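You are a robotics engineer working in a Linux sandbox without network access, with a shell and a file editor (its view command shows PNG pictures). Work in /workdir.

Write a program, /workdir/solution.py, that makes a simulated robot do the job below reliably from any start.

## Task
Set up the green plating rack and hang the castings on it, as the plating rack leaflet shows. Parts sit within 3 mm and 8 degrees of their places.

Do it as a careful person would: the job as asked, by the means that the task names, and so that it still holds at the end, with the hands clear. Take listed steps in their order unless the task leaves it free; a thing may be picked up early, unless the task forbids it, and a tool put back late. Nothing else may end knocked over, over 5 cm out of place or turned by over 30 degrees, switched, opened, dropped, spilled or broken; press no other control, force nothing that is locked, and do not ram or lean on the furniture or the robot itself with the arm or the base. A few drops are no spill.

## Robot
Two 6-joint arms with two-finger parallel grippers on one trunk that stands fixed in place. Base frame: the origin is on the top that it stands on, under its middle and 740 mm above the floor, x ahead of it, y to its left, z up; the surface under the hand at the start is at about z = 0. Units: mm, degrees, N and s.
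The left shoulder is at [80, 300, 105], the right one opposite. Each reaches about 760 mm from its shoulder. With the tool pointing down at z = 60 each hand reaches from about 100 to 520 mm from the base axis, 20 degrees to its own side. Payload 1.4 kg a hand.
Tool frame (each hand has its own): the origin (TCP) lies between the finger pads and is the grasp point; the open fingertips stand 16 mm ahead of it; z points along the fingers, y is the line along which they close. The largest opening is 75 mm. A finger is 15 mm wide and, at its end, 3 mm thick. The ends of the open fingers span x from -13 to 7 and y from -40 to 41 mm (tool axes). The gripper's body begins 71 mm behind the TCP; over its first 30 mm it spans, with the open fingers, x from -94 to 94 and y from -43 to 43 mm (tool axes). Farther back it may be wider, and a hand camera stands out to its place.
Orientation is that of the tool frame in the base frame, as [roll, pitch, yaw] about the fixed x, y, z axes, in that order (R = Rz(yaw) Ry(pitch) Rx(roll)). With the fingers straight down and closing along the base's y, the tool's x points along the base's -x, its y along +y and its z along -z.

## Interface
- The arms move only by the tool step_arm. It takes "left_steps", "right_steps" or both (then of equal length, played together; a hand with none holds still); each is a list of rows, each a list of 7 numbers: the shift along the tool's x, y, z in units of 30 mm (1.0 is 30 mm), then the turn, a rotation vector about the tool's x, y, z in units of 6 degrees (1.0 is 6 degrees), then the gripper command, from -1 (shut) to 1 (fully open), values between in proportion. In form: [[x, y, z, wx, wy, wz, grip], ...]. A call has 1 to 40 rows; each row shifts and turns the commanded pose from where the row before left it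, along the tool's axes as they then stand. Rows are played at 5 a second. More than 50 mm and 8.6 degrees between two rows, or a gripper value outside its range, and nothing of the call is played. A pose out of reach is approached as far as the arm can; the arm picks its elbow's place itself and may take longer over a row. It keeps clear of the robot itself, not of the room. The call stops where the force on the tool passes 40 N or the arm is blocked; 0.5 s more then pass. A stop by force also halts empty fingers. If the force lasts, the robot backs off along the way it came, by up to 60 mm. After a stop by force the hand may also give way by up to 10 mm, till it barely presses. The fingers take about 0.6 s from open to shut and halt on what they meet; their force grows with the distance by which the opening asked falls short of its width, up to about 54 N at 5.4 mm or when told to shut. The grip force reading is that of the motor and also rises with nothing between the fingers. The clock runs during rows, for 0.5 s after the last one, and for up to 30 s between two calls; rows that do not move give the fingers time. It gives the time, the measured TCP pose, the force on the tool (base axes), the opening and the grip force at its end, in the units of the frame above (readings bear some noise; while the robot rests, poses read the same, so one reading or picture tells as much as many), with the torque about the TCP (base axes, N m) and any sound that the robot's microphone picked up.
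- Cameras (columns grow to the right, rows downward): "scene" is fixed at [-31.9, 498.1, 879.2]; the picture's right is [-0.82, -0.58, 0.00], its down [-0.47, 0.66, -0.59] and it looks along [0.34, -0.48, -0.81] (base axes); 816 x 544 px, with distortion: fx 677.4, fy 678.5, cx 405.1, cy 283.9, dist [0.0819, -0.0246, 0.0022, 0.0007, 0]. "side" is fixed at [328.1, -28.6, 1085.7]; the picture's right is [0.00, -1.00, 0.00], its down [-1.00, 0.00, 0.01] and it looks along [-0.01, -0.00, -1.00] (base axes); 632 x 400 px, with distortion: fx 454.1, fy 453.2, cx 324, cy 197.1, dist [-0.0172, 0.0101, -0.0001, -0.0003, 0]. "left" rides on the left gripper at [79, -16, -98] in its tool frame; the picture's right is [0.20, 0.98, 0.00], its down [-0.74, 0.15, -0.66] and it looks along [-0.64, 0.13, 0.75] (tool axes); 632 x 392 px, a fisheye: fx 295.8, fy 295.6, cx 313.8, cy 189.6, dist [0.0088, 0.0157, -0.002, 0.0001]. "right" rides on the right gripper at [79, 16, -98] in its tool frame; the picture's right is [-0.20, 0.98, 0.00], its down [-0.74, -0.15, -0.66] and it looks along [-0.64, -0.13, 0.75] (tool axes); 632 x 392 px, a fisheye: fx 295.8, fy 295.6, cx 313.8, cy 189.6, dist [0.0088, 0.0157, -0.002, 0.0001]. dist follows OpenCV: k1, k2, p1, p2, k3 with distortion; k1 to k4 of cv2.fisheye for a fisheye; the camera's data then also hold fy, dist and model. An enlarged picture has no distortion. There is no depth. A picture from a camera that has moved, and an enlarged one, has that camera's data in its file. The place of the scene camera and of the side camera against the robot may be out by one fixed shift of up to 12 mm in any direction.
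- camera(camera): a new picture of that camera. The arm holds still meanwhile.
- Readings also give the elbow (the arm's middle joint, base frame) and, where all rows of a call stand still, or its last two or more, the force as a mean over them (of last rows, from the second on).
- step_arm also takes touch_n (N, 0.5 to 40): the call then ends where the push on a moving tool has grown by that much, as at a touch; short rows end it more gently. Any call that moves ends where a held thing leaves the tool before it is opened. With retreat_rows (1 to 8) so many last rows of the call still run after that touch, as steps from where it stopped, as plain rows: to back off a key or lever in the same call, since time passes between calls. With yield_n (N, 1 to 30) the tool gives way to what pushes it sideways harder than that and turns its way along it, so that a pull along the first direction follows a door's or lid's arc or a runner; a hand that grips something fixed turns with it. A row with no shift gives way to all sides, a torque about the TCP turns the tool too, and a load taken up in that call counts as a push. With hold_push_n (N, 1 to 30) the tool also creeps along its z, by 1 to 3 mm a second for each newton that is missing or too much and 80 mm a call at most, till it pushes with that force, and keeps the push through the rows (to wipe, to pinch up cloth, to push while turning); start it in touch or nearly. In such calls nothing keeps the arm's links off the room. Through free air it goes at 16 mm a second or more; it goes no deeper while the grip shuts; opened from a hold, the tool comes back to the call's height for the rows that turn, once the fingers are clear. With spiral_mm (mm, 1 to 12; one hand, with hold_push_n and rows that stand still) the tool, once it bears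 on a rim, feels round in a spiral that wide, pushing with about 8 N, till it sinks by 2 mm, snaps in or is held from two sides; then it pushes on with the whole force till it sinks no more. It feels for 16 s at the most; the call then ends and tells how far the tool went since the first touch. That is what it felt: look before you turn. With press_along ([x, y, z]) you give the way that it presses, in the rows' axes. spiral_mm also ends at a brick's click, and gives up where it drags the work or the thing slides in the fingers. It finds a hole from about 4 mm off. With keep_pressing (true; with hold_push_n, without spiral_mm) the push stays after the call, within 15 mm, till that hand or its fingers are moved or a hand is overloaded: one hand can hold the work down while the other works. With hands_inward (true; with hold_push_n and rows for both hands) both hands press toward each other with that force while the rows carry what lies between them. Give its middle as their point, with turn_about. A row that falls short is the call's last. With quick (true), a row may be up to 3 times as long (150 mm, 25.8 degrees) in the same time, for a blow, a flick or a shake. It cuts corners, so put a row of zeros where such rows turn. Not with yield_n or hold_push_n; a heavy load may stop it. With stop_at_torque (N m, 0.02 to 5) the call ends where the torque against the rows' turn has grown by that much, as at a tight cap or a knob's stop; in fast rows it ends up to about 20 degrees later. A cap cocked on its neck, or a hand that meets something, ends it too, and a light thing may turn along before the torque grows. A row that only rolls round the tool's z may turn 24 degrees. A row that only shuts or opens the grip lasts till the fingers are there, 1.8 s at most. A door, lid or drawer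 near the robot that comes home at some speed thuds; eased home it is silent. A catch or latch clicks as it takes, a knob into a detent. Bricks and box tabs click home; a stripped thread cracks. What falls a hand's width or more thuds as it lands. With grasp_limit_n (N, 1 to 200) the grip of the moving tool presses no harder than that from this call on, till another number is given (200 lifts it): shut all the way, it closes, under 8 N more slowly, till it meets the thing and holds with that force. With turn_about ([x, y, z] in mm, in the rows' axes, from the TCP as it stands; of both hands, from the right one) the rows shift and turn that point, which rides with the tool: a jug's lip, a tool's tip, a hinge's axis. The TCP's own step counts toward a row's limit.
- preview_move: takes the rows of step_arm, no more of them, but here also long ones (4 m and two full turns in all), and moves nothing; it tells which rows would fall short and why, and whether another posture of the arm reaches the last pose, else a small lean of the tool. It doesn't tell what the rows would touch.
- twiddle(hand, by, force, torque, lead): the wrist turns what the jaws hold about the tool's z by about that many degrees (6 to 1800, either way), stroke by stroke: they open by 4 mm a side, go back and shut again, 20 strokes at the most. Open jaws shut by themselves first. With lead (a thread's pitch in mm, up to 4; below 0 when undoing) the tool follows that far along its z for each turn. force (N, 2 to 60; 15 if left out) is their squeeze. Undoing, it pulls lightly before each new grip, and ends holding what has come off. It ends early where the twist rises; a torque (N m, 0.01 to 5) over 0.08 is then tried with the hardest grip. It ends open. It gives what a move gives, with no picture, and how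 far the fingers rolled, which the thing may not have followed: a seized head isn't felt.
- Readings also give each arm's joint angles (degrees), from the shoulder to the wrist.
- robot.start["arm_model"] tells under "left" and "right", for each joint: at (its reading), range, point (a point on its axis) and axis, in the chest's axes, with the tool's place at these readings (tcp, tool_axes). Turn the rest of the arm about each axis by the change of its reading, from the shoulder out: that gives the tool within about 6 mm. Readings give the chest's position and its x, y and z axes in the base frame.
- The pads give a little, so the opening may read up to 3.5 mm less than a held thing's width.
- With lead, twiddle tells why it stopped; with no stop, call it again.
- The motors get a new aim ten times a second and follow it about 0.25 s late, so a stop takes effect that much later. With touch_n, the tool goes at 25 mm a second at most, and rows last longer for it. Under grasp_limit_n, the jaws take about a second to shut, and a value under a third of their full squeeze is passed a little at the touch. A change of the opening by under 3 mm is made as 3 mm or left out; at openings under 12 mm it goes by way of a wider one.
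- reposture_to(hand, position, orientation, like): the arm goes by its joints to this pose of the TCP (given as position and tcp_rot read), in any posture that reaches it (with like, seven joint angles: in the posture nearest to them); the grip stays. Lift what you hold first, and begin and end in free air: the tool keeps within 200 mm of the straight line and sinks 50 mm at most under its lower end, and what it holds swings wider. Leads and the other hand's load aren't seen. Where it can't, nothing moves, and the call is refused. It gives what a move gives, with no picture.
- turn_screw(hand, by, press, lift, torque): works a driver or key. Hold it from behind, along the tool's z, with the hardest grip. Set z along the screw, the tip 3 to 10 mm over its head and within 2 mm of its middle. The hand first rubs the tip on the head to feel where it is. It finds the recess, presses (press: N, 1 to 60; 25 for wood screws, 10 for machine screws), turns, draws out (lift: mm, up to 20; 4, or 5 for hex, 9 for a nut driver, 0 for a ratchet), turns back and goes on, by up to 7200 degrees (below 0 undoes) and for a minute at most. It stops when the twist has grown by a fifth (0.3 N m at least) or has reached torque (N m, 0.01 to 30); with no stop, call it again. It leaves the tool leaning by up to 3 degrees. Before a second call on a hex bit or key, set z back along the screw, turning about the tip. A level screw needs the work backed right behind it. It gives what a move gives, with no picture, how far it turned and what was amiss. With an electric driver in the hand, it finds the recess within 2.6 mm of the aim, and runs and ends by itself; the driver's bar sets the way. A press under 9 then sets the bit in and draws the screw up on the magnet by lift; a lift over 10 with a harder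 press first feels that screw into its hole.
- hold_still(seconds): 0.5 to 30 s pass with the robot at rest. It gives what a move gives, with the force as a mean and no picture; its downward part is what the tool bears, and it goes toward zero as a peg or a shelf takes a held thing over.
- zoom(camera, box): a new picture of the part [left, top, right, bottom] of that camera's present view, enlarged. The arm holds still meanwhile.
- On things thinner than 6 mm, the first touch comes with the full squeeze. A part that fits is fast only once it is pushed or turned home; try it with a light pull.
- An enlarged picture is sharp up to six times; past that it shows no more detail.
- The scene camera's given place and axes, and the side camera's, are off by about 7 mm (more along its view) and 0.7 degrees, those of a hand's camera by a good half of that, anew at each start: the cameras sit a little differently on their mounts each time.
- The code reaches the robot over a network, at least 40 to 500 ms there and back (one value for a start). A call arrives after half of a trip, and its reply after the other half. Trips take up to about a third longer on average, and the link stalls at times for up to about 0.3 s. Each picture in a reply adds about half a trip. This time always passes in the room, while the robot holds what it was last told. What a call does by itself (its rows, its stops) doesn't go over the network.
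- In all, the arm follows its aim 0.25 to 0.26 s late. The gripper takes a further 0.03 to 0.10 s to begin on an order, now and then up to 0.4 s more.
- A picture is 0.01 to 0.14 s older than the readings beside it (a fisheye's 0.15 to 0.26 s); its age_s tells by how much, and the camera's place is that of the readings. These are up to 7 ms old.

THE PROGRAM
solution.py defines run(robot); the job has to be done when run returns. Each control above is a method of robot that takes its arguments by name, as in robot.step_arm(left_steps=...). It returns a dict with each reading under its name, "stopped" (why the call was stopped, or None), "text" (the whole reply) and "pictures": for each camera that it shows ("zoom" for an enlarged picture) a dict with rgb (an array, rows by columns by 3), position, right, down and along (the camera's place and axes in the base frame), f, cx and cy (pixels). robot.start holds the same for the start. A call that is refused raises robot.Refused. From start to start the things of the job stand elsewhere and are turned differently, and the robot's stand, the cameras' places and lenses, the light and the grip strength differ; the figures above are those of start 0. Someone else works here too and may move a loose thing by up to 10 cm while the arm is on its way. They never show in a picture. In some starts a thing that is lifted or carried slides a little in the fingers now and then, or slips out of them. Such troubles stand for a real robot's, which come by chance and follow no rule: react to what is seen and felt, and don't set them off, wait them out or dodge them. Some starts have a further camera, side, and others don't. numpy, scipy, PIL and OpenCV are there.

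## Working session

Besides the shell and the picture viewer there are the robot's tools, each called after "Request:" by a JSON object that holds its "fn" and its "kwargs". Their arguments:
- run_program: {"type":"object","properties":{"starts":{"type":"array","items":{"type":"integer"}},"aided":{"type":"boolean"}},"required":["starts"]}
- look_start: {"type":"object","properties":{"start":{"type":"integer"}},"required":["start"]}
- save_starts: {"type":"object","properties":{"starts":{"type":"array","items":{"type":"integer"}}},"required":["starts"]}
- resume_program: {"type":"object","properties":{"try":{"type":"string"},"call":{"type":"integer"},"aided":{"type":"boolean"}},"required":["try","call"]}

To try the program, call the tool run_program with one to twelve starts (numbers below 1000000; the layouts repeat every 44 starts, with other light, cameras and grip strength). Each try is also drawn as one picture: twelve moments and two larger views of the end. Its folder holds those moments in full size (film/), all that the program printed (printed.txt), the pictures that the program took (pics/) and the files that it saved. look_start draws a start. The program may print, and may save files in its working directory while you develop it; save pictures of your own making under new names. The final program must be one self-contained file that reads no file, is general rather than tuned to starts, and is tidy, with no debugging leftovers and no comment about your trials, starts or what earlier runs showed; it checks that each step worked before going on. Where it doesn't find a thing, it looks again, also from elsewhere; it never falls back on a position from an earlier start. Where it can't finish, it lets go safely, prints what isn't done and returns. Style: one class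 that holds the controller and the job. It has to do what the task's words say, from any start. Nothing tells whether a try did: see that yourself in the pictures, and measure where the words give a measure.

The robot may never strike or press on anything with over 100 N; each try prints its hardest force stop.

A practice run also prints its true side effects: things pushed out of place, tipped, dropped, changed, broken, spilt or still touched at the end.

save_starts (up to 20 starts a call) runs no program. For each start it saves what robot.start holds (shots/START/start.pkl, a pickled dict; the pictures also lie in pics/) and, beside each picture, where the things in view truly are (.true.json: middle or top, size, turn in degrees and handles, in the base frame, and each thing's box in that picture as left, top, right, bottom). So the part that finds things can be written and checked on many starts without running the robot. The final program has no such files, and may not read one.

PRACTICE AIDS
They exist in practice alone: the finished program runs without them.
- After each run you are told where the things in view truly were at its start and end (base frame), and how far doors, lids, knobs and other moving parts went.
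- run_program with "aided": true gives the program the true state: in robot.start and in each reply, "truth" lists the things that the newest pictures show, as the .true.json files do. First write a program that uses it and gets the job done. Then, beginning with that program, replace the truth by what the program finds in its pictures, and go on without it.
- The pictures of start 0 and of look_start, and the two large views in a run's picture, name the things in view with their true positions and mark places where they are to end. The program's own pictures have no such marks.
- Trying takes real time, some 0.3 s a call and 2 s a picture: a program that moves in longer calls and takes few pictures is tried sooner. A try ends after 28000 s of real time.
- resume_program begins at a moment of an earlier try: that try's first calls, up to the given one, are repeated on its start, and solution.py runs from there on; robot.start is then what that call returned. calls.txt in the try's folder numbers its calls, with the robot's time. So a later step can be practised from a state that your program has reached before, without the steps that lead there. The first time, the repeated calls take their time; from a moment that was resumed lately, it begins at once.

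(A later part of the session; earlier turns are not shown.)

```bash
cd /workdir && sed -n 376,741p src/p5.py
```

```text
    def set_down(self, arm, places):
        """Sets the held part on the table, at the handiest of these places; one that has tipped is swung down."""
        thing, places = arm.held, list(places)
        swung = [inv(grasp.pose) for grasp in GRASPS[thing.kind] if thing.kind in RADIUS]
        for hold in (arm.hold, arm.first_hold, *swung):
            grasp = Bag(pose=inv(hold), width=arm.width)
            reaches = (self.best_release(arm, thing, pose, grasp) for pose in places)
            if reach := cheapest(itertools.islice(filter(None, reaches), 15)):
                break
        else:
            raise Setback(f'no room to set the {thing.kind} down')
        target, tip = reach.tool, twist(arm.hold @ inv(hold)) * (thing.kind not in RADIUS)
        lowest = min(SHAPES[thing.kind].balls[:, :3], key=lambda point: apply(target @ arm.hold, point)[2])
        ends = [apply(target @ frame(*share * tip) @ hold, lowest) for share in np.linspace(1, 0, 6)]
        swing = [frame(*ends[-1] - end) @ target for end in ends if ends[-1][2] - end[2] > 10] + [frame(z=10) @ target]
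        self.make_way(arm, target)
        self.travel(arm, self.solve(arm, frame(z=25 / len(swing)) @ swing[0]))
        arm.way_out = [frame(z=35) @ target]
        self.glide(arm, swing, free=False)
        self.settle(arm, swing[-1], frame(*(swing[-1] @ hold)[:3, 3]), [5, 5, 8, 1.5, 1.5, 5], False)
        if self.touch_down(arm, target) > 12:
            self.open_table[map_cells(apply(target @ hold, SHAPES[thing.kind].balls[:, :3]))] = False
            raise Setback(f'something is in the way of the {thing.kind}')
        self.drive(arm, [arm.q + self.errors[arm.part][12:18] * arm.play], 3., free=False)  # eases the pressure
        self.in_doubt |= hold is not arm.hold
        arm.hold = hold
        self.let_go(arm)
        thing.pose = frame(*(thing.pose - target @ hold)[:2, 3]) @ reach.pose
        self.set_aside.append((thing.kind, thing.pose))

    def bring(self, arm, place, tolerance=None, about=np.eye(4), look=False, pace=6., free=True):
        """Brings the held part to a pose in the rack's frame, looking anew if asked; tells whether it got there."""
        self.glide(arm, [self.rack.pose @ place @ inv(arm.hold)], pace, free)
        if norm(self.held_miss(arm, place, inv(arm.hold))[:3]) > 7:
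            return False
        hold = arm.hold
        if look:
            self.sight_at_rack(arm, arm.held, free)
        if not tolerance:
            return True
        if norm(twist(inv(hold) @ arm.hold)[3:]) > 12:  # too much to make up for so near to the rack
            arm.hold = hold
            return False
        point = self.rack.pose @ frame(*(place @ about)[:3, 3])
        self.settle(arm, self.rack.pose @ place @ inv(arm.hold), point, tolerance, free)
        return (abs(self.held_miss(arm, place, about)) < np.add(tolerance, 1.3)).all()

    def held_miss(self, arm, place, about=np.eye(4)):
        """How far the held part's point `about` is from where it would be at `place`, in the rack's axes."""
        point = self.rack.pose @ frame(*(place @ about)[:3, 3])
        return twist(inv(point) @ self.tool_pose(arm) @ arm.hold @ inv(self.rack.pose @ place) @ point)

    def lay_bar(self, arm, place):
        """Dips the bar's near end into its pocket, slides it to the pocket's end wall, and lowers the far end."""
        end = np.sign(inv(arm.hold)[1, 3])
        corner = frame(0, end * 115.5, -9)

        def tilted(along, up, tilt):
            return place @ corner @ frame(0, end * along, up, rx=-end * tilt) @ inv(corner)

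        return (self.bring(arm, tilted(-5.5, 23, 3), look=True)
                and self.bring(arm, tilted(-5.5, 18.5, 3), [.6, 2, 1.8, .8, 2, .5], corner)
                and self.bring(arm, tilted(-5, 9, 3), [.8, 3, 2.5, .8, 2, .4], frame(y=-end * 60), free=False)
                and self.bring(arm, tilted(2, 8, 3), pace=3., free=False)
                and self.bring(arm, tilted(1.5, 0, 0), pace=3., look=True, free=False)
                and abs(self.held_miss(arm, place)[2:4]) @ [1, 2] < 9)

    def hang_casting(self, arm, place):
        """Threads the casting over the prong's lip and lowers it on to the prong."""
        high = THREADING[arm.held.kind]
        if not (self.bring(arm, frame(-21, 0, high) @ place, [4, 1.8, 1.8, 4, 3, 3])
                and self.bring(arm, frame(-2, 0, high) @ place, [2, 2, 3, 4, 2.5, 2], look=True)):
            return False
        self.bring(arm, frame(-.3, .5, 5) @ place, [.6, 1.2, 2, 4, 2.5, 2], look=True, pace=3., free=False)
        if self.held_miss(arm, place)[0] > -5:
            self.bring(arm, frame(-.3, .5, 1.3) @ place, [1, 1.5, 1.3, 4, 2.5, 2], pace=3., free=False)
        return (abs(self.held_miss(arm, place)[:3]) < [5, 4, 4]).all()

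    def dip_hook(self, arm, place):
        """Puts the end of the hook's stem into the socket; if it lands on the rim, it is rubbed round there."""
        tip, dipped = frame(z=-24), frame(z=9) @ place
        if not self.bring(arm, frame(z=20.5) @ place, [.5, .5, 2, 1, 1, 3], tip, look=True):
            return False
        self.bring(arm, dipped, pace=3., free=False)
        for shift in RUBBING:
            if self.held_miss(arm, dipped)[2] < 3.5:
                return self.bring(arm, dipped, [1.5, 1.5, 3, 1.5, 1.5, 3], tip, pace=3., free=False)
            self.bring(arm, frame(*shift) @ dipped, pace=3., free=False)
        return False

    def plant_hook(self, arm, place):
        """Lowers the hook's stem into the socket, aiming anew whenever it stays on the rim."""
        return (self.bring(arm, frame(z=26) @ place, [1, 1, 3, 1, 1, 3], frame(z=-24), look=True)
                and any(self.dip_hook(arm, place) for _ in range(3))
                and self.bring(arm, frame(z=-1) @ place, pace=3., look=True, free=False)
                and (abs(self.held_miss(arm, place)) < [3, 3, 6, 7, 7, 15]).all())

    def seat_part(self, arm, seat):
        """Carries the held part to its seat, puts it in and lets go."""
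        thing = arm.held
        put = {'bar': self.lay_bar, 'hook': self.plant_hook}.get(seat.kind, self.hang_casting)
        for _ in range(5):
            reach = self.best_seating(arm, seat, Bag(pose=inv(arm.hold), width=arm.width))
            if not reach:
                break
            place = inv(self.rack.pose) @ reach.tool @ arm.hold
            way = self.way_in(seat.kind, reach.tool, True)
            self.make_way(arm, reach.tool)
            self.travel(arm, self.solve(arm, way[0]))
            self.watch(arm, thing, way[-2])
            hold = arm.hold
            seen = self.attempt(self.sight_held, arm, self.sight_rack(arm))
            if not seen or abs(twist(inv(hold) @ arm.hold)).max() > 7:
                arm.hold = hold  # the leaflet behind the rack can mislead, so look again over the table
                self.park(arm)
                self.sight_held(arm)
                continue
            target = self.rack.pose @ place @ inv(arm.hold)
            if abs(twist(inv(reach.tool) @ target)).max() > 7:
                continue
            arm.way_out = self.way_in(seat.kind, target, True)[-2::-1]
            if put(arm, place):
                thing.seat, seat.thing, thing.on_rack = seat, thing, place
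                self.let_go(arm)
                return
            self.back_out(arm)
        raise Setback(f'the {seat.kind} does not go into its seat')

    def seat_miss(self, seat):
        """How far, in mm and in degrees, a seat's part was last seen from its place."""
        off = inv(seat.pose) @ seat.thing.on_rack
        angle = np.degrees(np.arccos(min(1, abs(off[0, 0])))) if seat.kind in RADIUS else norm(twist(off)[3:])
        return norm(off[:3, 3]), angle

    def inspect(self, arm, seat):
        """Checks that a part has stayed in its seat: with the hands' cameras, or else with the fixed ones."""
        if not self.sight_at_rack(arm, seat.thing):
            self.review()
        elif seat.kind in RADIUS:
            seat.thing.on_rack = seat.pose

    def remeasure(self, thing, views):
        """The pose of a part on the rack that suits all these views best.  A casting may be anywhere on its prong."""
        shape, masks = SHAPES[thing.kind], [self.masked_for(view, thing) for view in views]
        guesses, results = [thing.on_rack], []
        if thing.kind in RADIUS:
            guesses = [thing.seat.pose @ frame(x, .6, rz=yaw) for x in np.linspace(-6, 6, 9) for yaw in (0, -14, 14)]
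        for guess in guesses:
            known = Bag(pose=self.rack.pose @ guess, cov=spread([1, .6, .3, *SEAT_PLAY[thing.kind]]))
            hits = count = 0
            for view, hidden in zip(views, masks):
                found = fit(view, shape, known.pose, known.cov, hidden, (5, 4, 3, 3), known.pose)
                known = found if found.count > 25 and found.score > GOOD_SCORE[shape.colour] else known
                hits, count = hits + found.score * found.count, count + found.count
            results.append(Bag(pose=known.pose, score=hits / (count + 10), count=count))
        for view, hidden in zip(views, masks):
            if shape.colour == 'silver' and view.name in self.backdrops:  # the label's letters also fit that outline
                new = changes(view, self.backdrops[view.name])
                for found in results:
                    found.score += (filled(view, shape, found.pose, hidden, new) - .37) / len(views)
        oddness = [abs(twist(inv(thing.seat.pose) @ guess)).sum() / 200 for guess in guesses]
        return max(zip(results, oddness), key=lambda pair: pair[0].score - pair[1])[0]

    def review_seat(self, seat, views):
        """Measures a seat's part.  Gives it if it may be gone though thought there, or be there though thought lost."""
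        place = self.rack.pose @ seat.pose
        thing = seat.thing or Bag(kind=seat.kind, pose=place, seat=seat, on_rack=seat.pose, lead=1.)
        found = self.remeasure(thing, views)
        before, thing.lead = thing.lead, found.score - (.55 if SHAPES[seat.kind].colour == 'silver' else .3)
        if thing.lead > min(0, seat.attempts / 20 - .2):
            thing.on_rack = inv(self.rack.pose) @ found.pose
        if thing.lead > .35:
            self.note_seated(thing)
        doubtful = thing.lead < min(0, before - .1) and found.count > 40 if seat.thing else thing.lead > -.2
        return doubtful and thing

    def look_closer(self, thing):
        """Lets a hand's camera decide whether a part is in its seat."""
        seat, measured = thing.seat, thing.on_rack
        thing.pose, lead, thing.lead = self.rack.pose @ measured, thing.lead, 1.
        choice = self.best_hold(thing)
        self.make_way(choice.arm, choice.tool)
        self.travel(choice.arm, self.solve(choice.arm, self.way_in(seat.kind, choice.tool, True)[0]),
                    choice.grasp.width + SPARE_OPENING[False])
        self.sight_rack(choice.arm)
        self.note_seated(thing)
        if not self.sight_at_rack(choice.arm, thing):
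            print(f'a {seat.kind} is not in its seat')
            self.forget(thing)
        elif seat.kind in RADIUS and self.seat_miss(seat)[1] < 8:
            thing.on_rack = measured
        thing.lead = lead

    def review(self):
        """Measures all that is on the rack with the fixed cameras, which see best where on its prong a casting is."""
        self.uncover(self.rack.pose)
        views = [view for name in self.fixed if (view := self.gauged_view(name))]
        doubtful = [self.review_seat(seat, views)
                    for seat in self.seats if seat.thing or seat.attempts and self.missing(seat.kind)]
        for thing in filter(None, doubtful):
            unlikely = thing.lead < -.2
            if not self.attempt(self.look_closer, thing) and unlikely:
                self.forget(thing)
        if not self.seated('large hoop'):
            self.backdrops = {view.name: view for view in views}
        self.carry_along()

    def turn_hook(self, seat):
        """Takes a hook that stands in its socket by the collar, and turns its curl to the back."""
        yaw = heading(seat.thing.on_rack)
        turn = self.best_turn(seat, yaw)
        if not turn:
            raise Setback('no room to turn the hook')
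        arm = turn.arm
        self.pick(arm, seat.thing, turn.grasp)
        tool = self.tool_pose(arm)
        axis = frame(*(tool @ arm.hold)[:3, 3])
        yaw = heading(inv(self.rack.pose) @ tool @ arm.hold)
        arc = [axis @ frame(rz=-angle) @ inv(axis) @ tool for angle in np.linspace(0, yaw, 8)[1:]]
        self.glide(arm, arc, 10., free=False)
        self.bring(arm, frame(z=-.5) @ seat.pose, [2, 2, 1.5, 3, 3, 1.2], free=False)
        self.let_go(arm)
        self.inspect(arm, seat)

    def best_hold(self, thing):
        """The best arm, grasp and tool pose for a part that is on the rack."""
        ways = TURNING_GRASPS if thing.kind == 'hook' else GRASPS[thing.kind]
        choice = cheapest([Bag(arm=arm, grasp=grasp, tool=reach.tool, cost=grasp.cost + reach.cost)
                           for arm, grasp in itertools.product(self.arms, ways)
                           if (reach := self.best_reach(arm, thing.kind, thing.pose, grasp, True, thing))])
        if not choice:
            raise Setback(f'no room to get at the {thing.kind} on the rack')
        return choice

    def take_hold(self, seat):
        """Closes the handier hand on a part that is on the rack, and gives that arm."""
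        choice = self.best_hold(seat.thing)
        self.pick(choice.arm, seat.thing, choice.grasp)
        return choice.arm

    def shift_casting(self, seat):
        """Moves a casting along its prong, and turns it square."""
        arm = self.take_hold(seat)
        self.bring(arm, frame(z=4) @ seat.thing.on_rack, pace=3., free=False)
        self.bring(arm, frame(0, .5, 4) @ seat.aim, [.5, 1.2, 2, 4, 1.5, 1.5], pace=3.)
        self.bring(arm, frame(0, .5, 1.3) @ seat.aim, [1, 1.5, 1.3, 4, 2.5, 2], pace=3., free=False)
        self.let_go(arm)
        self.inspect(arm, seat)

    def take_out(self, seat):
        """Takes a part that does not sit well off the rack again."""
        self.lift(self.take_hold(seat))

    # ------------------------------------------------------------ the job

    def is_done(self, seat, limits=(2.2, 5.5)):
        return bool(seat.thing) and (np.array(self.seat_miss(seat)) < limits).all()

    def bears_castings(self, seat):
        return any(other.thing and other.base is seat for other in self.seats)

    def needs_work(self, seat):
        blocked = seat.base and not seat.base.thing or self.bears_castings(seat)
        return not self.is_done(seat) and not blocked and seat.attempts < ATTEMPTS

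    def fetch(self, seat):
        """Takes up a part for a seat, or moves one to where it can be taken up the right way."""
        if self.in_doubt and seat.attempts > 1 and self.missing(seat.kind):  # a lost part may have ended in the seat
            self.review()
            if seat.thing:
                return
        self.daring = 2 * min(3, seat.attempts // 3)
        plan = not self.in_doubt and self.plan(seat)
        if not plan:
            self.survey()
            while not (plan := self.plan(seat)) and self.daring < 6:
                self.daring += 2
        if not plan:
            seat.attempts += 3
            self.review()
            raise Setback(f'no {seat.kind} can be taken')
        self.tries.append(Bag(kind=seat.kind, arm=plan.arm, grasp=plan.grasp, at=plan.thing.pose[:3, 3]))
        self.pick(plan.arm, plan.thing, plan.grasp)
        if plan.arm.held:
            self.lift(plan.arm)
            if plan.via is not None:
                self.set_down(plan.arm, [plan.via])

    def work_on(self, seat):
        if any(arm.held for arm in self.arms):
            raise Setback('a hand is not free')
        if seat.thing:
            {'bar': self.take_out, 'hook': self.turn_hook}.get(seat.kind, self.shift_casting)(seat)
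        else:
            self.fetch(seat)
        for arm in self.arms:
            if arm.held:
                self.seat_part(arm, seat)
                self.inspect(arm, seat)

    def free_hand(self, arm):
        """Brings a hand clear and empty."""
        if arm.held and arm.held.seat:
            self.let_go(arm)
        if arm.held and not self.holds_well(arm):
            self.forget(arm.held)
            arm.held = None
            self.set_grip(arm, arm.width + SPARE_OPENING[True])
        self.back_out(arm)
        if arm.held:
            self.set_down(arm, self.free_places(arm.held))

    def unload(self, arm):
        """Lets go of a part that cannot be carried to a free place, as low as there is room to go."""
        others, tool = self.robot_balls([self.other(arm)]), self.tool_pose(arm)
        path = list(itertools.takewhile(lambda q: leeway(q) > 0 and self.gaps_at(arm, q, others, False).min() > 0,
                                        (self.solve(arm, frame(z=-down) @ tool) for down in range(5, 400, 5))))
        if path:
            self.drive(arm, path, 10., free=False)
        self.let_go(arm)

    def attempt(self, step, *arguments, tries=1):
        """Runs a step, again after a setback if there are tries left, and tells whether it came through."""
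        for _ in range(tries):
            try:
                step(*arguments)
                return True
            except (Setback, self.robot.Refused, *FAILED_MEASURES) as setback:
                print(setback)
        return False

    def complete(self, seats):
        """Works on these seats, and checks them, till none needs any more."""
        while any(self.needs_work(seat) for seat in seats):
            for seat in seats:
                while self.needs_work(seat):
                    seat.attempts += 1
                    if not self.attempt(self.work_on, seat):
                        self.recover()
                        if seat.thing:
                            break
            self.attempt(self.review, tries=2)

    def recover(self):
        self.in_doubt = True
        for arm in self.arms:
            if not self.attempt(self.free_hand, arm, tries=4) and arm.held:
                self.attempt(self.unload, arm)

    def run(self):
        for name in self.fixed:
            self.attempt(self.overview, name)
        for arm in self.arms:
            self.attempt(self.raise_arm, arm)
        if self.attempt(self.get_ready, tries=3):
            for step in range(len(PARTS)):
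                self.complete([seat for seat in self.seats if seat.kind in PARTS[:step + 1]])
            self.uncover(self.rack.pose)
        for seat in self.seats:
            if not self.is_done(seat, (3, 8)):
                fault = 'not quite in its place' if seat.thing else 'missing from the rack'
                print(f'not done: a {seat.kind} is {fault}')


def run(robot):
    PlatingRackJob(robot).run()
```

```bash
cd /workdir && cat t9.py; cat src/dbg.txt | head -100; cat dv.py; cat fake.py | head -70; cat b1.py; ls runs | tail -15; ls runs/068.0 | head -20
```

```text
NOSIDE=False;MAXBAD=12;ATTEMPTS=8
def main(j):
    rng=np.random.default_rng(int(abs(sum(j.robot.start['left_position'])*100+sum(j.robot.start['right_position'])*1000)))
    k=int(rng.integers(3));drive=j.drive
    def dropping(arm,path,pace=30.,free=True):
        if arm.held and pace>20 and D.seat is j.seats[k] and not getattr(D,'dropped',0):
            Q=np.array([arm.q]+list(path));s=np.r_[0,np.cumsum(norm(np.diff(Q,axis=0)*REACH,axis=1))];t=np.linspace(0,1,60);a=s[-1]*t*t*(3-2*t)
            qs=np.array([np.interp(a,s,c) for c in Q.T]).T;P=[inv(j.rack.pose)@j.tool_pose(arm,q)@arm.hold for q in qs]
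            over=[i for i,p in enumerate(P) if (abs(p[:2,3])<[90,150]).all()]
            if over:
                i=int(rng.choice(over));D.dropped=1;drive(arm,[q for q,x in zip(Q[1:],s[1:]) if x<a[i]]+[qs[i]],pace)
                j.set_grip(arm,30);j.set_grip(arm,0);L('DROP',k,len(over),twist(P[i]).round());_print('drop',k,twist(P[i]).round());raise Setback('dropped')
        drive(arm,path,pace,free)
    j.drive=dropping
    for n in j.fixed: j.overview(n)
    for a in j.arms: j.attempt(j.raise_arm,a)
    j.get_ready()
    j.complete(j.seats[:3])
    j.uncover(j.rack.pose)
    for n in j.fixed: j.gauged_view(n)

# ---- development logging
import pickle,time,sys,traceback,os
np.set_printoptions(suppress=True,linewidth=200,precision=2)
LOG=open('log.txt','w');T0=time.time();D=Bag(near=0,tc=0,tm={},rack=None,n=0,calls=0,t=0,fits=[],obs=[],mv=[])
_print=print
def L(*a): _print(f'[{D.calls} {D.t:.0f}s/{time.time()-T0:.0f}]',*a,file=LOG,flush=True)
def print(*a): L('PRINT',*a,'CRASH '+traceback.format_exc() if isinstance(a[0],FAILED_MEASURES) else '')
class Spy:
    def __init__(s,r): s.r=r;s.start=r.start;s.Refused=r.Refused
    def __getattr__(s,n):
        def f(**k):
            t0=time.time();r=getattr(s.r,n)(**k);D.tm[n]=D.tm.get(n,0)+np.array([1,time.time()-t0]);D.calls+=1;D.t=r.get('t',D.t)
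            for t in r.get('truth') or []:
                if 'frame' in t['name'] and D.rack and t!=D.rack: L('!! RACK MOVED',t['centre'],t['yaw'],t['tilt'])
            if r.get('truth'): D.tc=D.calls;D.truth=r['truth'];D.rack=next((t for t in D.truth if 'frame' in t['name']),D.rack)
            if n!='zoom':
                D.last=r;ex=[l for l in r['text'].split('\n') if not l.startswith(('left_','right_','t:','chest','left joints','right joints','every row','stops so far'))]
                if ex: L('  text',n,ex)
            return r
        return f
_fit,_best=fit,best_fit
def rec(view,shape,r,hidden,guess,cov):
    who=next(n for i in range(2,9) if (n:=sys._getframe(i).f_code.co_name) not in('<genexpr>','tipped','likeliest','fit','best_fit'));k=next((k for k,s in [*SHAPES.items(),('cbar',CLOSE_UPS['bar'])] if s is shape),shape.colour);n=len(D.fits)
    L(f'  fit#{n} {who} {k} v{view.id}{view.name} sc {r.score:.2f} n{r.count}',twist(inv(guess)@r.pose) if cov is not None else np.r_[r.pose[:3,3],heading(r.pose)].round(1))
    D.fits.append(dict(v=view.id,kind=k,who=who,pose=r.pose,guess=guess,cov=cov,cam=view.pose.copy(),score=r.score,count=r.count,hidden=cv2.imencode('.png',hidden)[1]))
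def fit(view,shape,guess,cov,hidden,*a,**k):
    r=_fit(view,shape,guess,cov,hidden,*a,**k)
    if 'start' not in k and sys._getframe(1).f_code.co_name!='remeasure': rec(view,shape,r,hidden,guess,cov)
    return r
def best_fit(view,shape,guesses,sig,hidden):
    r=_best(view,shape,guesses,sig,hidden);rec(view,shape,r,hidden,guesses,None);return r
def truly(seat):
    if not D.rack or seat.kind=='hook': return ''
    S=frame(*D.rack['centre'][:2],rz=D.rack['yaw']+90)@seat.pose@frame(-11*(seat.kind=='bar'))
    c=[np.r_[apply(inv(S),t['centre']),(t['yaw']-D.rack['yaw']+90)%180-90,t.get('tilt',0)] for t in D.truth if t['name'].endswith(seat.kind)]
    return 'TRUE '+str(min(c,key=lambda e:norm(e[:3])).round(1)) if c else ''
class Dbg(PlatingRackJob):
    def take_view(s,*a):
        v=super().take_view(*a);v.id=D.n;D.n+=1
        D.obs.append(dict(name=v.name,jpg=cv2.imencode('.jpg',v.rgb,[1,90,cv2.IMWRITE_JPEG_SAMPLING_FACTOR,cv2.IMWRITE_JPEG_SAMPLING_FACTOR_444])[1],f=v.f,centre=v.centre,pose=v.pose,hidden=cv2.imencode('.png',v.hidden)[1],call=D.calls));return v
    def sight_rack(s,arm,*a):
        v=super().sight_rack(arm,*a);D.mv.append(('rack',arm.name,arm.q,arm.aim,arm.play,inv(s.rack.pose)@v.pose,arm.mount));L('  rack',s.errors[-3:],'trim',twist(arm.trim));return v
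    def drive(s,arm,path,pace=30.,free=True):
        q0,a0=arm.q,arm.aim;super().drive(arm,path,pace,free);D.mv.append(('drive',arm.name,q0,a0,np.array(path),arm.aim,arm.q,pace,free))
    def settle(s,arm,target,about,tol,*a,**k):
        e=lambda:twist(inv(about)@s.tool_pose(arm)@inv(target)@about);e0=e();c=D.calls;super().settle(arm,target,about,tol,*a,**k);L('  settle',D.calls-c,e0.round(1),'->',e().round(1),'F',D.last[arm.name+'_force'])
    def plan(s,seat):
        p=super().plan(seat)
        if p: L('  ->',p.arm.name,p.thing.pose[:3,3].round(),'grasp',twist(p.grasp.pose).round(),'via',p.via is not None and (p.via[:3,3].round(),round(heading(p.via))),round(p.cost,1))
        return p
    def inspect(s,arm,seat):
        super().inspect(arm,seat);seat.kind in RADIUS or not seat.thing or L('  MISS',seat.kind,(inv(seat.pose)@seat.thing.on_rack)[:3,3].round(1),np.round(s.seat_miss(seat),1),'yaw %.0f'%((heading(seat.thing.on_rack)+90)%180-90),truly(seat))
    def set_grip(s,arm,o): super().set_grip(arm,o);L('  grip',o,arm.opening,truly(D.seat) if o and s.busy and D.near else '')
    def bring(s,arm,p,*a,**k):
        r=super().bring(arm,p,*a,**k);D.near=1;D.lm=(s.held_miss(arm,p).round(1),truly(D.seat))
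        if not r: L('  BLOCKED',*D.lm,'F',D.last[arm.name+'_force'])
        return r
    def touch_down(s,arm,t):
        r=super().touch_down(arm,t);L('  TOUCH %.1f'%r,twist(inv(t)@s.tool_pose(arm)).round(1),'F',D.last[arm.name+'_force']);return r
    def let_go(s,arm):
        if D.near: L('  before',*D.lm)
        super().let_go(arm)
    def remeasure(s,t,views):
        r=super().remeasure(t,views);t.sc=r.score
        for v in views: D.fits.append(dict(v=v.id,kind=t.kind,who='review',pose=r.pose,guess=t.pose,cov=None,cam=v.pose.copy(),score=r.score,count=r.count,hidden=cv2.imencode('.png',s.masked_for(v,t))[1]))
        return r
    def review(s):
        super().review()
        if D.tc<D.calls-2: s.set_grip(s.arms[0],s.arms[0].grip)
        for t in s.seats:
            if t.thing and (t.kind==D.seat.kind or not s.is_done(t)): L('  REVIEW',t.kind,(inv(t.pose)@t.thing.on_rack)[:3,3].round(1),'%.0f'%s.seat_miss(t)[1],'yaw %.0f s%.2f'%((heading(t.thing.on_rack)+90)%180-90,t.thing.sc),truly(t))
    def sight_at_rack(s,arm,t,*a):
        r=super().sight_at_rack(arm,t,*a)
        if arm.held: L('  seen',r,(inv(D.seat.pose)@inv(s.rack.pose)@t.pose)[:3,3].round(1),truly(D.seat))
        return r
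    def sight_part(s,arm,t,*a):
        r=super().sight_part(arm,t,*a);c=[x['centre']+[x['yaw'],x.get('tilt',0)] for x in getattr(D,'truth',[]) if x['name'].endswith(t.kind)]
        if c: L('  is',min(c,key=lambda x:norm(x[:3]-t.pose[:3,3])))
        return r
    def correct_arm(s,arm,a,b):
        t=s.tool_pose(arm);super().correct_arm(arm,a,b);L('  CORRECT',arm.name,b.round(),(b-a).round(1),(apply(s.tool_pose(arm)@inv(t),a)-a).round(1))
    def work_on(s,seat):
        D.seat=seat;D.near=0;super().work_on(seat)
    def recover(s):
        D.bad=getattr(D,'bad',0)+1
        if D.bad>MAXBAD or sum(len(a.bumps) for a in s.arms)>4: raise KeyError('enough')
        super().recover()
    def dump(s):
        st={k:v for k,v in vars(s).items() if k not in('robot','lenses','drive')}
        for v in s.overviews: v.cache={}
        for k in range(0,len(D.obs),200): pickle.dump(D.obs[k:k+200],open(f'obs{k:04d}.pkl','wb'))
        pickle.dump(dict(fits=D.fits,mv=D.mv,st=st,truth=getattr(D,'truth',None)),open('dbg.pkl','wb'))
def traced(name):
    f=getattr(Dbg,name)
    def g(s,*a,**k):
        L(name,*[getattr(x,'name',None) or getattr(x,'kind','') for x in a if isinstance(x,Bag)])
        try: return f(s,*a,**k)
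        except Setback as e: L('!!',name,e);raise
    setattr(Dbg,name,g)
import pickle,json,glob,time,sys
_src=''.join(open(f).read() for f in sorted(glob.glob('/workdir/src/p*.py')));open('/tmp/all.py','w').write(_src);exec(compile(_src,'/tmp/all.py','exec'))
np.set_printoptions(suppress=True,linewidth=200,precision=2)
def mkview(p,C=None,k=1):
    if C is None:
        R=np.array([p['right'],p['down'],p['along']]).T;u,_,v=np.linalg.svd(R);C=frame(*p['position']);C[:3,:3]=u@v
    rgb=p['rgb'] if k==1 else cv2.resize(p['rgb'],None,fx=k,fy=k,interpolation=cv2.INTER_AREA)
    return Bag(rgb=rgb,f=p['f']*k,centre=(np.array([p['cx'],p['cy']])+.5)*k-.5,pose=C,cache={},hidden=np.zeros(rgb.shape[:2],np.uint8))
def over(v,items,size=420,crop=True,hidden=None,txt=''):
    hd=v.hidden if hidden is None else hidden
    U=[outline(v,s,T,hd)[1] for s,T in items];h,w=v.rgb.shape[:2];lo=np.zeros(2);n=max(h,w)
    if crop and items:
        a=np.clip(project(v,apply(items[0][1],items[0][0].hulls.reshape(-1,3))),0,[w,h]);n=min(n,np.ptp(a,axis=0).max()*1.35+16);lo=(a.min(0)+a.max(0)-n)/2
    z=size/n;g=(255*(v.rgb[...,::-1]/255.)**.7).astype(np.uint8);g[...,0][hd>0]=g[...,0][hd>0]*.7+60
    im=cv2.warpAffine(g,np.array([[z,0,-z*lo[0]],[0,z,-z*lo[1]]]),(size,size if crop and items else int(h*z)),flags=cv2.INTER_CUBIC)
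    for u in U:
        for x in u: cv2.circle(im,tuple(((x-lo)*z*8).round().astype(int)),6,(255,0,255),-1,16,3)
    cv2.putText(im,txt,(2,12),0,.42,(0,255,255));return im
def tile(ims,n):
    h=max(i.shape[0] for i in ims);w=max(i.shape[1] for i in ims);M=np.zeros((h*((len(ims)+n-1)//n),w*n,3),np.uint8)
    for k,i in enumerate(ims): M[k//n*h:k//n*h+i.shape[0],k%n*w:k%n*w+i.shape[1]]=i
    return M
def show(ims,n=4): cv2.imwrite('/workdir/m.png',tile(ims,n))
def rpyT(p,r): T=frame(*p);T[:3,:3]=Rotation.from_euler('xyz',r,degrees=True).as_matrix();return T
def undist(p,f=None,size=None,c=None):
    K=np.array([[p['f'],0,p['cx']],[0,p['fy'],p['cy']],[0,0,1]]);f=f or p['f'];size=size or p['rgb'].shape[1::-1];c=c or (p['cx'],p['cy'])
    N=np.array([[f,0,c[0]],[0,f,c[1]],[0,0,1.]]);D=np.array(p['dist'],float)
    m=(cv2.fisheye if len(D)==4 else cv2).initUndistortRectifyMap(K,D,np.eye(3),N,size,cv2.CV_32FC1)
    return dict(p,rgb=cv2.remap(p['rgb'],*m,cv2.INTER_CUBIC),f=f,cx=c[0],cy=c[1])
def bundle(build,P,sig,obs,iters=4,reach=4):
    """obs: Bag(v,T,T0,cov); shape parameters refined by comparing outlines"""
    from scipy.spatial import cKDTree
    P=np.array(P,float);P0=P.copy()
    for it in range(iters):
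        S=build(P);Ss=[build(P+.3*e) for e in np.eye(len(P))];H=np.diag(1/np.square(sig));g=H@(P0-P);sc=[]
        for o in obs:
            r=fit(o.v,S,o.T0,o.cov,o.v.hidden,start=o.T,reaches=(7,5,4,3));o.T=r.pose;sc.append(r.score)
            X,u,m=outline(o.v,S,o.T,o.v.hidden);d,ok=nearest_edges(o.v,S.colour,u,m,reach);X,u,m,d=X[ok],u[ok],m[ok],d[ok]
            A=[]
            for s in Ss:
                _,u2,m2=outline(o.v,s,o.T,o.v.hidden);k=cKDTree(np.c_[u2,5*m2]).query(np.c_[u,5*m])[1];A.append(np.clip(((u2[k]-u)*m2[k]).sum(1),-3,3)/.3)
            A=np.array(A).T;B=sensitivity(o.v,o.T,X,m);w=1/(1+(d/1.5)**2)/2;Pi=inv(o.cov)
            Hb=inv(B.T@(B*w[:,None])+Pi);C=A.T@(B*w[:,None]);H+=A.T@(A*w[:,None])-C@Hb@C.T;g+=A.T@(w*d)-C@Hb@(B.T@(w*d)-Pi@twist(inv(o.T0)@o.T))
        P+=np.linalg.solve(H,g)*.8;print(it,round(np.mean(sc),3),P)
    return P
"""fake.py start[m]... : planning-only run on a saved layout (m: co-worker moves rack/tray)"""
from v import *
import dv
OUT=[]
dv.print=lambda *a:OUT.append(' '.join(map(str,a)))
class Rb:
    class Refused(Exception): pass
class Fake(PlatingRackJob):
    def drive(s,arm,path,pace=30.,free=True): arm.q=np.clip(path[-1],LOWEST,HIGHEST);arm.opening=arm.width if arm.held else arm.grip;s.n+=1;s.carry_along()
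    def settle(s,arm,t,*a): s.drive(arm,[s.solve(arm,t)])
    def set_grip(s,arm,o): arm.grip=arm.opening=o
    def get_in_step(s,*a,**k): pass
    def holds_well(s,arm): return True
    def sight_part(s,arm,t,near,d):
        if d: t.pose=frame(*s.rng.normal(0,[1.5,1.5,0]))@t.pose
        return True
    def sight_held(s,*a): s.carry_along()
    def sight_rack(s,*a): s.carry_along()
    def lift(s,arm):
        super().lift(arm)
        if arm.held.kind in RADIUS: arm.hold=frame(*s.rng.normal(0,[1.5,0,1.5]))@arm.hold
    def sight_at_rack(s,arm,t,*a): s.carry_along();return True
    def touch_down(s,arm,t): s.glide(arm,[t]);OUT.append('via '+arm.held.kind[0]);return 0
    def survey(s): s.in_doubt=False;s.uncover(s.rack.pose)
    def review(s): s.uncover(s.rack.pose)
    def plan(s,seat):
        t=time.time();p=super().plan(seat)
        if p and p.cost>=TIGHT: OUT.append('T '+seat.kind[0])
        if time.time()-t>25: OUT.append('slow '+seat.kind[0])
        if not p and s.daring>=6: pickle.dump((vars(s)|{'robot':0},seat),open(f'/tmp/fk{s.tag}.pkl','wb'));raise KeyError(f'NOPLAN {[x is seat for x in s.seats].index(True)}')
        return p
    def hang_casting(s,arm,place):
        if arm.held.kind[0]=='l' and abs(place[1,3])>50:
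            t=place@inv(arm.hold);P=hand_shape(36.).edges;P=np.c_[apply(t,P[:,:3]),P[:,12]]
            d=next((d for d in range(8) if min(gap_to(SHAPES['frame'],np.eye(4),P+[d,0,z,0],9) for z in (1,5,10))<.5),9)
            if d<4: OUT.append(f'{arm.name[0]}{place[1,3]:.0f} roll{np.degrees(np.arcsin(t[2,1])):.0f} d{d}')
        return super().hang_casting(arm,place)
    def recover(s):
        s.bad+=1
        if s.bad>7: pickle.dump((vars(s)|{'robot':0},None),open(f'/tmp/fk{s.tag}.pkl','wb'));raise KeyError('BAD')
        super().recover()
def state(tag):
    j=object.__new__(Fake);st,seat=pickle.load(open(f'/tmp/fk{tag}.pkl','rb'));vars(j).update(st);j.robot=Rb();return j,seat
def make(tag):
    n=int(tag.rstrip('mnf'));r=Rb();r.start=pickle.load(open(f'shots/{n}/start.pkl','rb'));j=Fake(r);j.tag=tag;j.n=j.bad=0;j.rng=g=np.random.default_rng([n,*map(ord,tag)]);T={}
    for p in glob.glob(f'shots/{n}/**/*.true.json',recursive=True):
        J=json.load(open(p))
        for t in (J if isinstance(J,list) else J['things']): T[t['name'],tuple(t['centre'])]=t
    for t in T.values():
        k=next(k for k in('frame',*PARTS) if t['name'].endswith(k));P=frame(*t['centre'],rz=t['yaw']+90)
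        if k=='frame': j.errors[-3:]=*P[:2,3],heading(P);j.things.insert(0,j.rack)
        else: j.note(k,P@frame(11*(k=='bar'),ry=90*(k=='ring' and P[2,3]<6)))
    j.carry_along();m=np.mean([t.pose[:3,3] for t in j.loose('medium hoop')],0);l=np.mean([t.pose[:3,3] for t in j.loose('large hoop')],0)
    j.note('tray',frame(*m[:2],rz=np.degrees(np.arctan2(*(l-m)[1::-1]))-90)@frame(0,3.8));H=[]
    for name in j.fixed:
        p=j.lenses[name];K=np.array([[p['f'],0,p['cx']],[0,p['fy'],p['cy']],[0,0,1]]);v=mkview(dict(p,rgb=cv2.undistort(p['rgb'],K,np.array(p['dist']))));v.name=name;v.hidden=j.robot_mask(v)
        f=fit(v,SHAPES['frame'],j.rack.pose,spread([8,8,10,.6,.6,.6],inv(j.rack.pose)@v.pose),v.hidden);v.pose=j.rack.pose@inv(f.pose)@v.pose
        v.bare,v.taken,v.plain=table_and_clutter(v);v.known=v.hidden.copy();j.overviews.append(v)
    j.map_clutter()
    for v in j.overviews:
        for b in j.warm_blobs(v):
            if j.missing('hook') and 45<b.length<80 and b.width<45 and j.clutter_at(b.middle)<22 and b.middle[1]<330:
                f=j.identify(v,'hook',b)
                if f.score>.6: j.note('hook',frame(z=6.5-f.pose[2,3])@f.pose)
    j.map_clutter()
    def free(t,P,m):
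        b=SHAPES[t.kind].balls[:,:3] if t.kind!='frame' else SHAPES['tray'].balls[:,:3]*[85/80,125/76,1];b=np.c_[apply(P,b)[:,:2],np.full((len(b),2),m)];return j.gap(b,MAST,[t],0.)>=0
    while j.missing('hook'):
        P=frame(*g.uniform([110,-330],[450,100]),rz=g.uniform(0,360))@resting('hook')[g.integers(2)]
        if free(Bag(kind='hook'),P,12): j.note('hook',P)
import pickle,glob,sys,cv2,numpy as np
run=sys.argv[1];ims=[]
for s in sys.argv[2:]:
    f=sorted(glob.glob(f'runs/{int(run):03d}_start{s}/obs*.pkl'))[-1];O=pickle.load(open(f,'rb'))
    col=[]
    for name in('scene','side'):
        o=[o for o in O if o['name']==name]
        im=cv2.imdecode(o[-1]['jpg'],1)[...,::-1] if o else np.zeros((9,9,3),np.uint8)
        z=380/max(im.shape[:2]);im=cv2.resize((255*(im/255.)**.7).astype(np.uint8),None,fx=z,fy=z,interpolation=cv2.INTER_AREA);c=np.zeros((380,380,3),np.uint8);c[:im.shape[0],:im.shape[1]]=im[:380,:380];cv2.putText(c,s,(2,14),0,.6,(0,255,255));col.append(c)
    ims+=col
while len(ims)%4: ims.append(0*ims[0])
cv2.imwrite('m.png',np.vstack([np.hstack(ims[i:i+4]) for i in range(0,len(ims),4)]))
067_start573
067_start574
067_start575
068_start0
068_start1
068_start12
068_start16
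068_start18
068_start2
068_start20
068_start3
068_start36
068_start37
068_start5
068_start8ls: cannot access 'runs/068.0': No such file or directory
```

```bash
cd /workdir && python3 b1.py 68 0 3 5 8 12 16 20 36; cat v.py; tail -n +101 src/dbg.txt; cat src/over.txt; ls runs/068_start0
```

```text
"""v.py run fit-numbers... | who=NAME | view=N | map"""
from dv import *
def rundir(r):
    a=str(r).split('.');return glob.glob(f'/workdir/runs/{int(a[0]):03d}_'+('start'+a[1] if a[1:] else '*'))[0]
def load(r):
    D=pickle.load(open(rundir(r)+'/dbg.pkl','rb'))
    if 'obs' not in D: D['obs']=[o for p in sorted(glob.glob(rundir(r)+'/obs*.pkl')) for o in pickle.load(open(p,'rb'))]
    return D
def fitview(D,n):
    f=D['fits'][n];v=getview(D,f['v']);v.pose=f['cam'];return f,v,cv2.imdecode(f['hidden'],0),{**SHAPES,'cbar':CLOSE_UPS['bar']}.get(f['kind']) or (hand_shape(75.) if f['kind']=='dark' else SHAPES['frame'])
def fitim(D,n,S):
    f,v,h,sh=fitview(D,n);return over(v,[(sh,f['pose'])],S,hidden=h,txt=f"#{n} {f['who']} {f['score']:.2f}")
def getview(D,i):
    o=D['obs'][i];return Bag(name=o['name'],rgb=cv2.imdecode(o['jpg'],1),f=o['f'],centre=o['centre'],pose=o['pose'],cache={},hidden=cv2.imdecode(o['hidden'],0),id=i)
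def job(D):
    j=object.__new__(PlatingRackJob);vars(j).update(D['st']);return j
def mapim(j,z=2):
    d=j.clutter_depth;im=np.dstack([(d>0)*np.where(j.clutter_tall,200,110)+30]*3).astype(np.uint8);im=cv2.resize(im,None,fx=z,fy=z,interpolation=0)
    for t in j.things:
        for H in apply(t.pose,SHAPES[t.kind].hulls): cv2.fillConvexPoly(im,cv2.convexHull(((H[:,:2]-MAP_LOW)[:,::-1]/MAP_CELL*z).astype(np.int32)),{'green':(0,200,0),'pale':(90,60,60),'silver':(255,255,255)}.get(SHAPES[t.kind].colour,(0,140,255)))
    return im[::-1,::-1].copy()
if __name__=='__main__':
    ims=[];S=400;N=4
    for a in sys.argv[1:]:
        if a[0]=='r' and a[1].isdigit(): D=load(a[1:])
        elif a[0]=='s' and a[1:].isdigit(): S=int(a[1:]);N=1600//S
        elif a=='map': m=mapim(job(D));ims.append(cv2.resize(m,None,fx=S/800,fy=S/800,interpolation=cv2.INTER_AREA))
        elif a[0]=='v': ims.append(over(getview(D,int(a[1:])),[],S,txt=a))
        else:
            F=[int(a)] if a.isdigit() else range(*map(int,a.split(':'))) if ':' in a else [n for n,f in enumerate(D['fits']) if a in f['who']+' '+f['kind']]
            ims+=[fitim(D,n,S) for n in F]
    show(ims,min(N,len(ims)))
def fullview(r,D,i,pxmm,T=None,cam=None):
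    o=D['obs'][i];p=sorted(glob.glob(rundir(r)+'/pics/*zoom*.png'),key=lambda s:int(s.split('/')[-1].split('_')[0]))[i];rgb=cv2.imread(p)[...,::-1];v=getview(D,i);k=rgb.shape[1]/v.rgb.shape[1];J=json.load(open(p[:-4]+'.json'))
    k=min(1,pxmm*norm(T[:3,3]-cam[:3,3])/J['f']);w=mkview(dict(J,rgb=np.ascontiguousarray(rgb)),cam,k);w.hidden=cv2.resize(v.hidden,w.rgb.shape[1::-1],interpolation=0);w.name=v.name;return w
for n in('find_rack','calibrate_arm','survey','travel','pick','seat_part','set_down','recover','plan','inspect','turn_hook','take_out','shift_casting','review','look_closer'):
    if hasattr(Dbg,n): traced(n)
def run(robot):
    if NOSIDE: robot.start['pictures'].pop('side',None)
    j=Dbg(Spy(robot))
    try: main(j)
    except Exception: L(traceback.format_exc());_print(traceback.format_exc()[-90:])
    finally: L('TIME',D.tm);j.dump();sys.stdout.write(' '.join(f'{s.kind[0]}{"%.1f/%.0f"%j.seat_miss(s) if s.thing else "-"}' for s in j.seats))
def over(v,items,size=420,crop=True,hidden=None,txt=''):
    hd=v.hidden if hidden is None else hidden
    U=[outline(v,s,T,hd)[1] for s,T in items];h,w=v.rgb.shape[:2];lo=np.zeros(2);n=max(h,w)
    if crop and items:
        a=np.clip(project(v,apply(items[0][1],items[0][0].hulls.reshape(-1,3))),0,[w,h]);n=min(n,np.ptp(a,axis=0).max()*1.35+16);lo=(a.min(0)+a.max(0)-n)/2
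    z=size/n;g=(255*(v.rgb[...,::-1]/255.)**.7).astype(np.uint8);g[...,0][hd>0]=g[...,0][hd>0]*.7+60
    im=cv2.warpAffine(g,np.array([[z,0,-z*lo[0]],[0,z,-z*lo[1]]]),(size,size if crop and items else int(h*z)),flags=cv2.INTER_CUBIC)
    for u in U:
        for x in u: cv2.circle(im,tuple(((x-lo)*z*8).round().astype(int)),6,(255,0,255),-1,16,3)
    cv2.putText(im,txt,(2,12),0,.42,(0,255,255));return im
def tile(ims,n):
    h=max(i.shape[0] for i in ims);w=max(i.shape[1] for i in ims);M=np.zeros((h*((len(ims)+n-1)//n),w*n,3),np.uint8)
    for k,i in enumerate(ims): M[k//n*h:k//n*h+i.shape[0],k%n*w:k%n*w+i.shape[1]]=i
    return M
calls.txt
dbg.pkl
film
film.png
log.txt
obs0000.pkl
pics
printed.txt
solution.py
```

View /workdir/m.png

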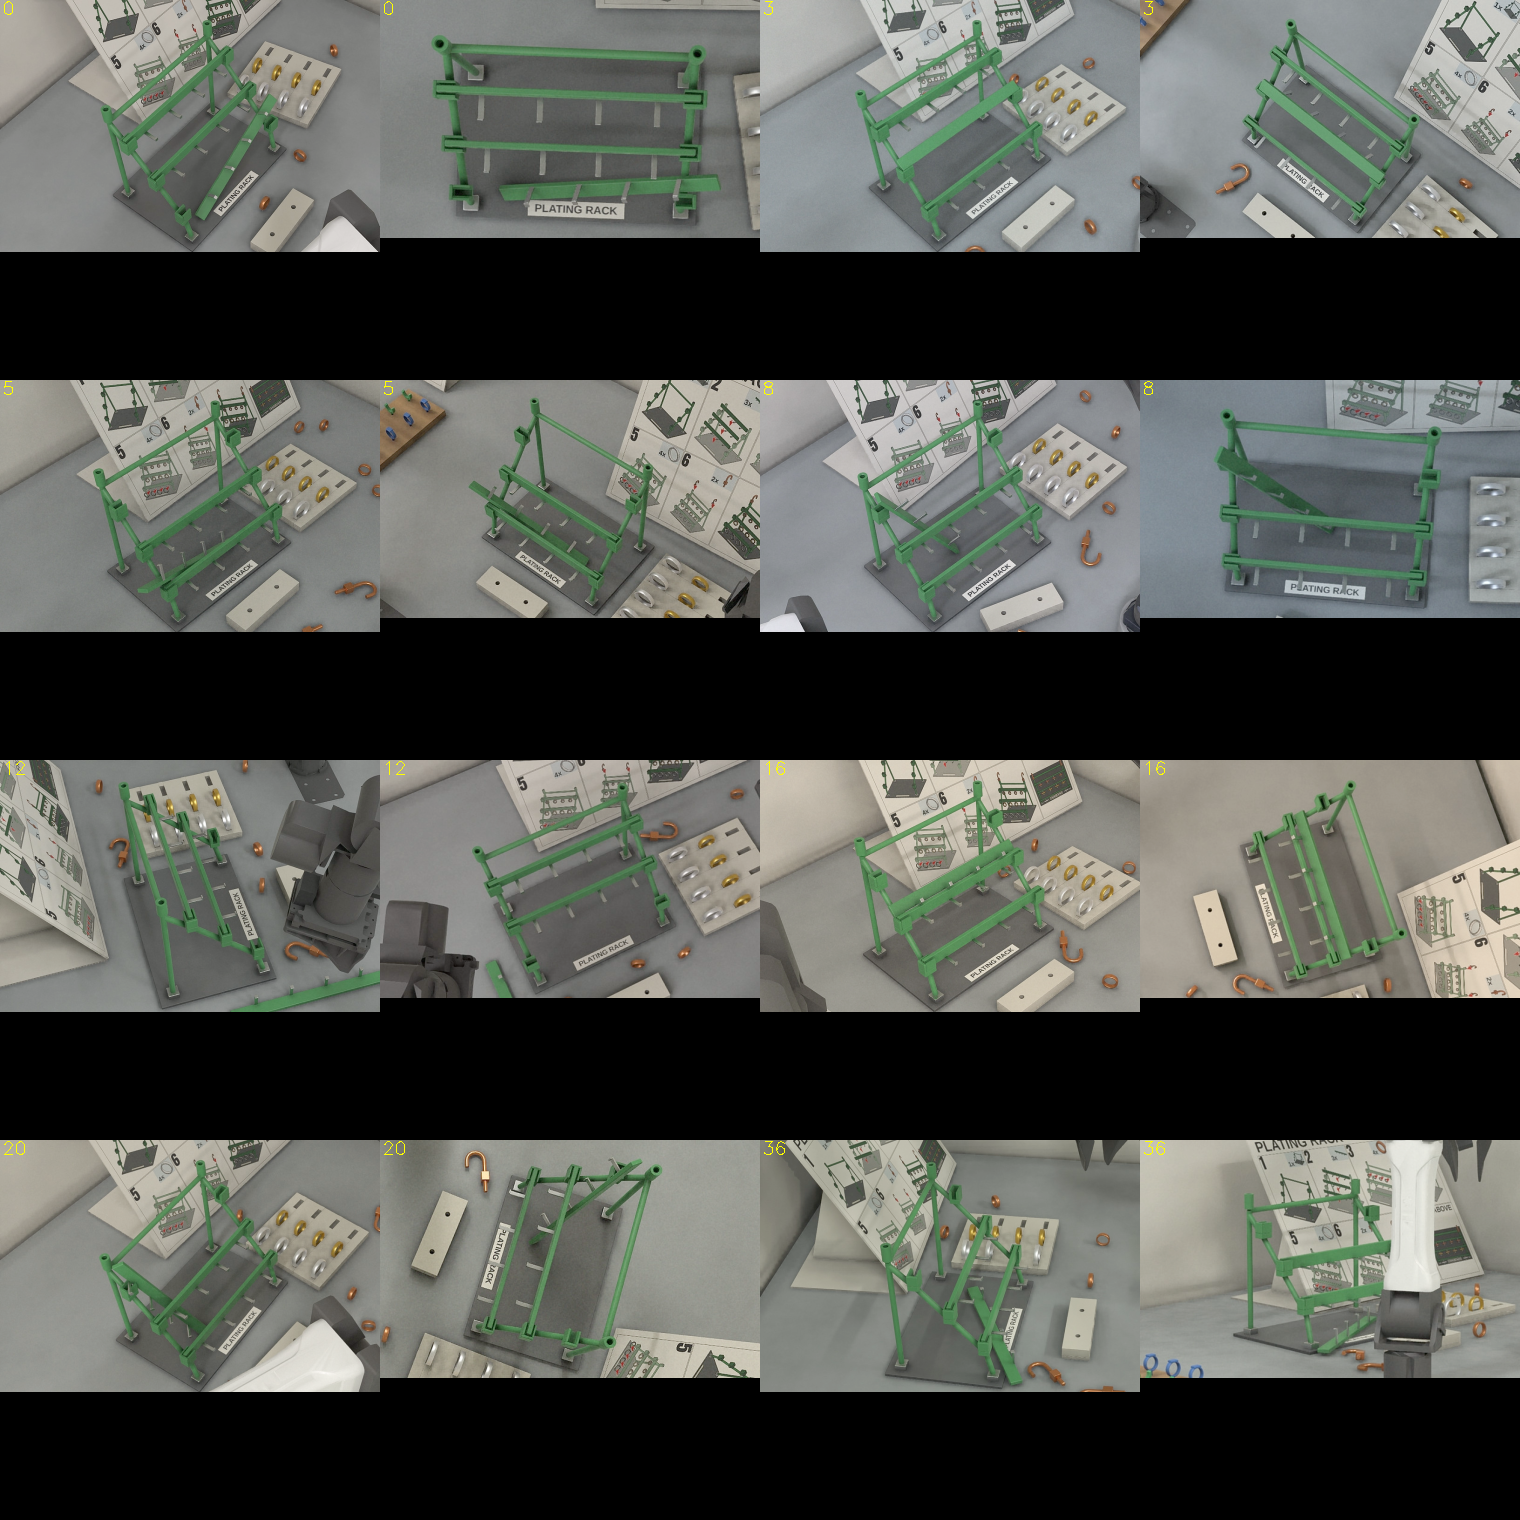

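```bash
cd /workdir; ls shots/27 shots/27/pics; tail -n +71 fake.py
```

```text
shots/27:
pics
start.pkl

shots/27/pics:
000_left.json
000_left.png
000_left.true.json
000_right.json
000_right.png
000_right.true.json
000_scene.json
000_scene.png
000_scene.true.json
000_side.json
000_side.png
000_side.true.json
    t={'m':j.rack,'n':j.loose('tray')[0]}.get(tag[-1])
    for _ in range(300*bool(t)):
        a=g.uniform(0,6.3);P=frame(*g.uniform(30,80)*np.array([np.cos(a),np.sin(a)]))@t.pose@frame(rz=g.uniform(-8,8))
        if free(t,P,5):
            t.pose=P;j.errors[-3:]=*j.rack.pose[:2,3],heading(j.rack.pose);j.open_table|=ndimage.binary_dilation(j.open_table,iterations=6);break
    for k in RADIUS if tag[-1]=='f' else ():
        t=j.loose(k)[0]
        while 1:
            P=frame(*g.uniform([170,-230],[400,100]),3.5,ry=90)
            if free(t,P,4): t.pose=P;break
    j.open_table|=(j.clutter_depth<-12)&((MAP_CELLS[...,:2]@j.walls[:,:2].T+j.walls[:,2]<-12).all(-1))&ndimage.binary_dilation(j.open_table,iterations=12)
    for a in j.arms: j.errors[a.part][:6]=g.normal(0,1.7,6);a.q=PARKED.copy()
    return j
if __name__=='__main__':
  for tag in sys.argv[1:]:
    t0=time.time();j=make(tag);OUT.clear();r='ok'
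    try:
        for k in range(5): j.complete([s for s in j.seats if s.kind in PARTS[:k+1]])
        if not all(j.is_done(s) for s in j.seats): r='UNDONE'
    except KeyError as e: r=e
    sys.stdout.write(f"{tag} {j.errors[-3:].round().astype(int).tolist()} {r} {time.time()-t0:.0f}s "+', '.join(o.replace('the ','')+(f' x{OUT.count(o)}' if OUT.count(o)>1 else '') for o in dict.fromkeys(OUT))+'\n');sys.stdout.flush()
```

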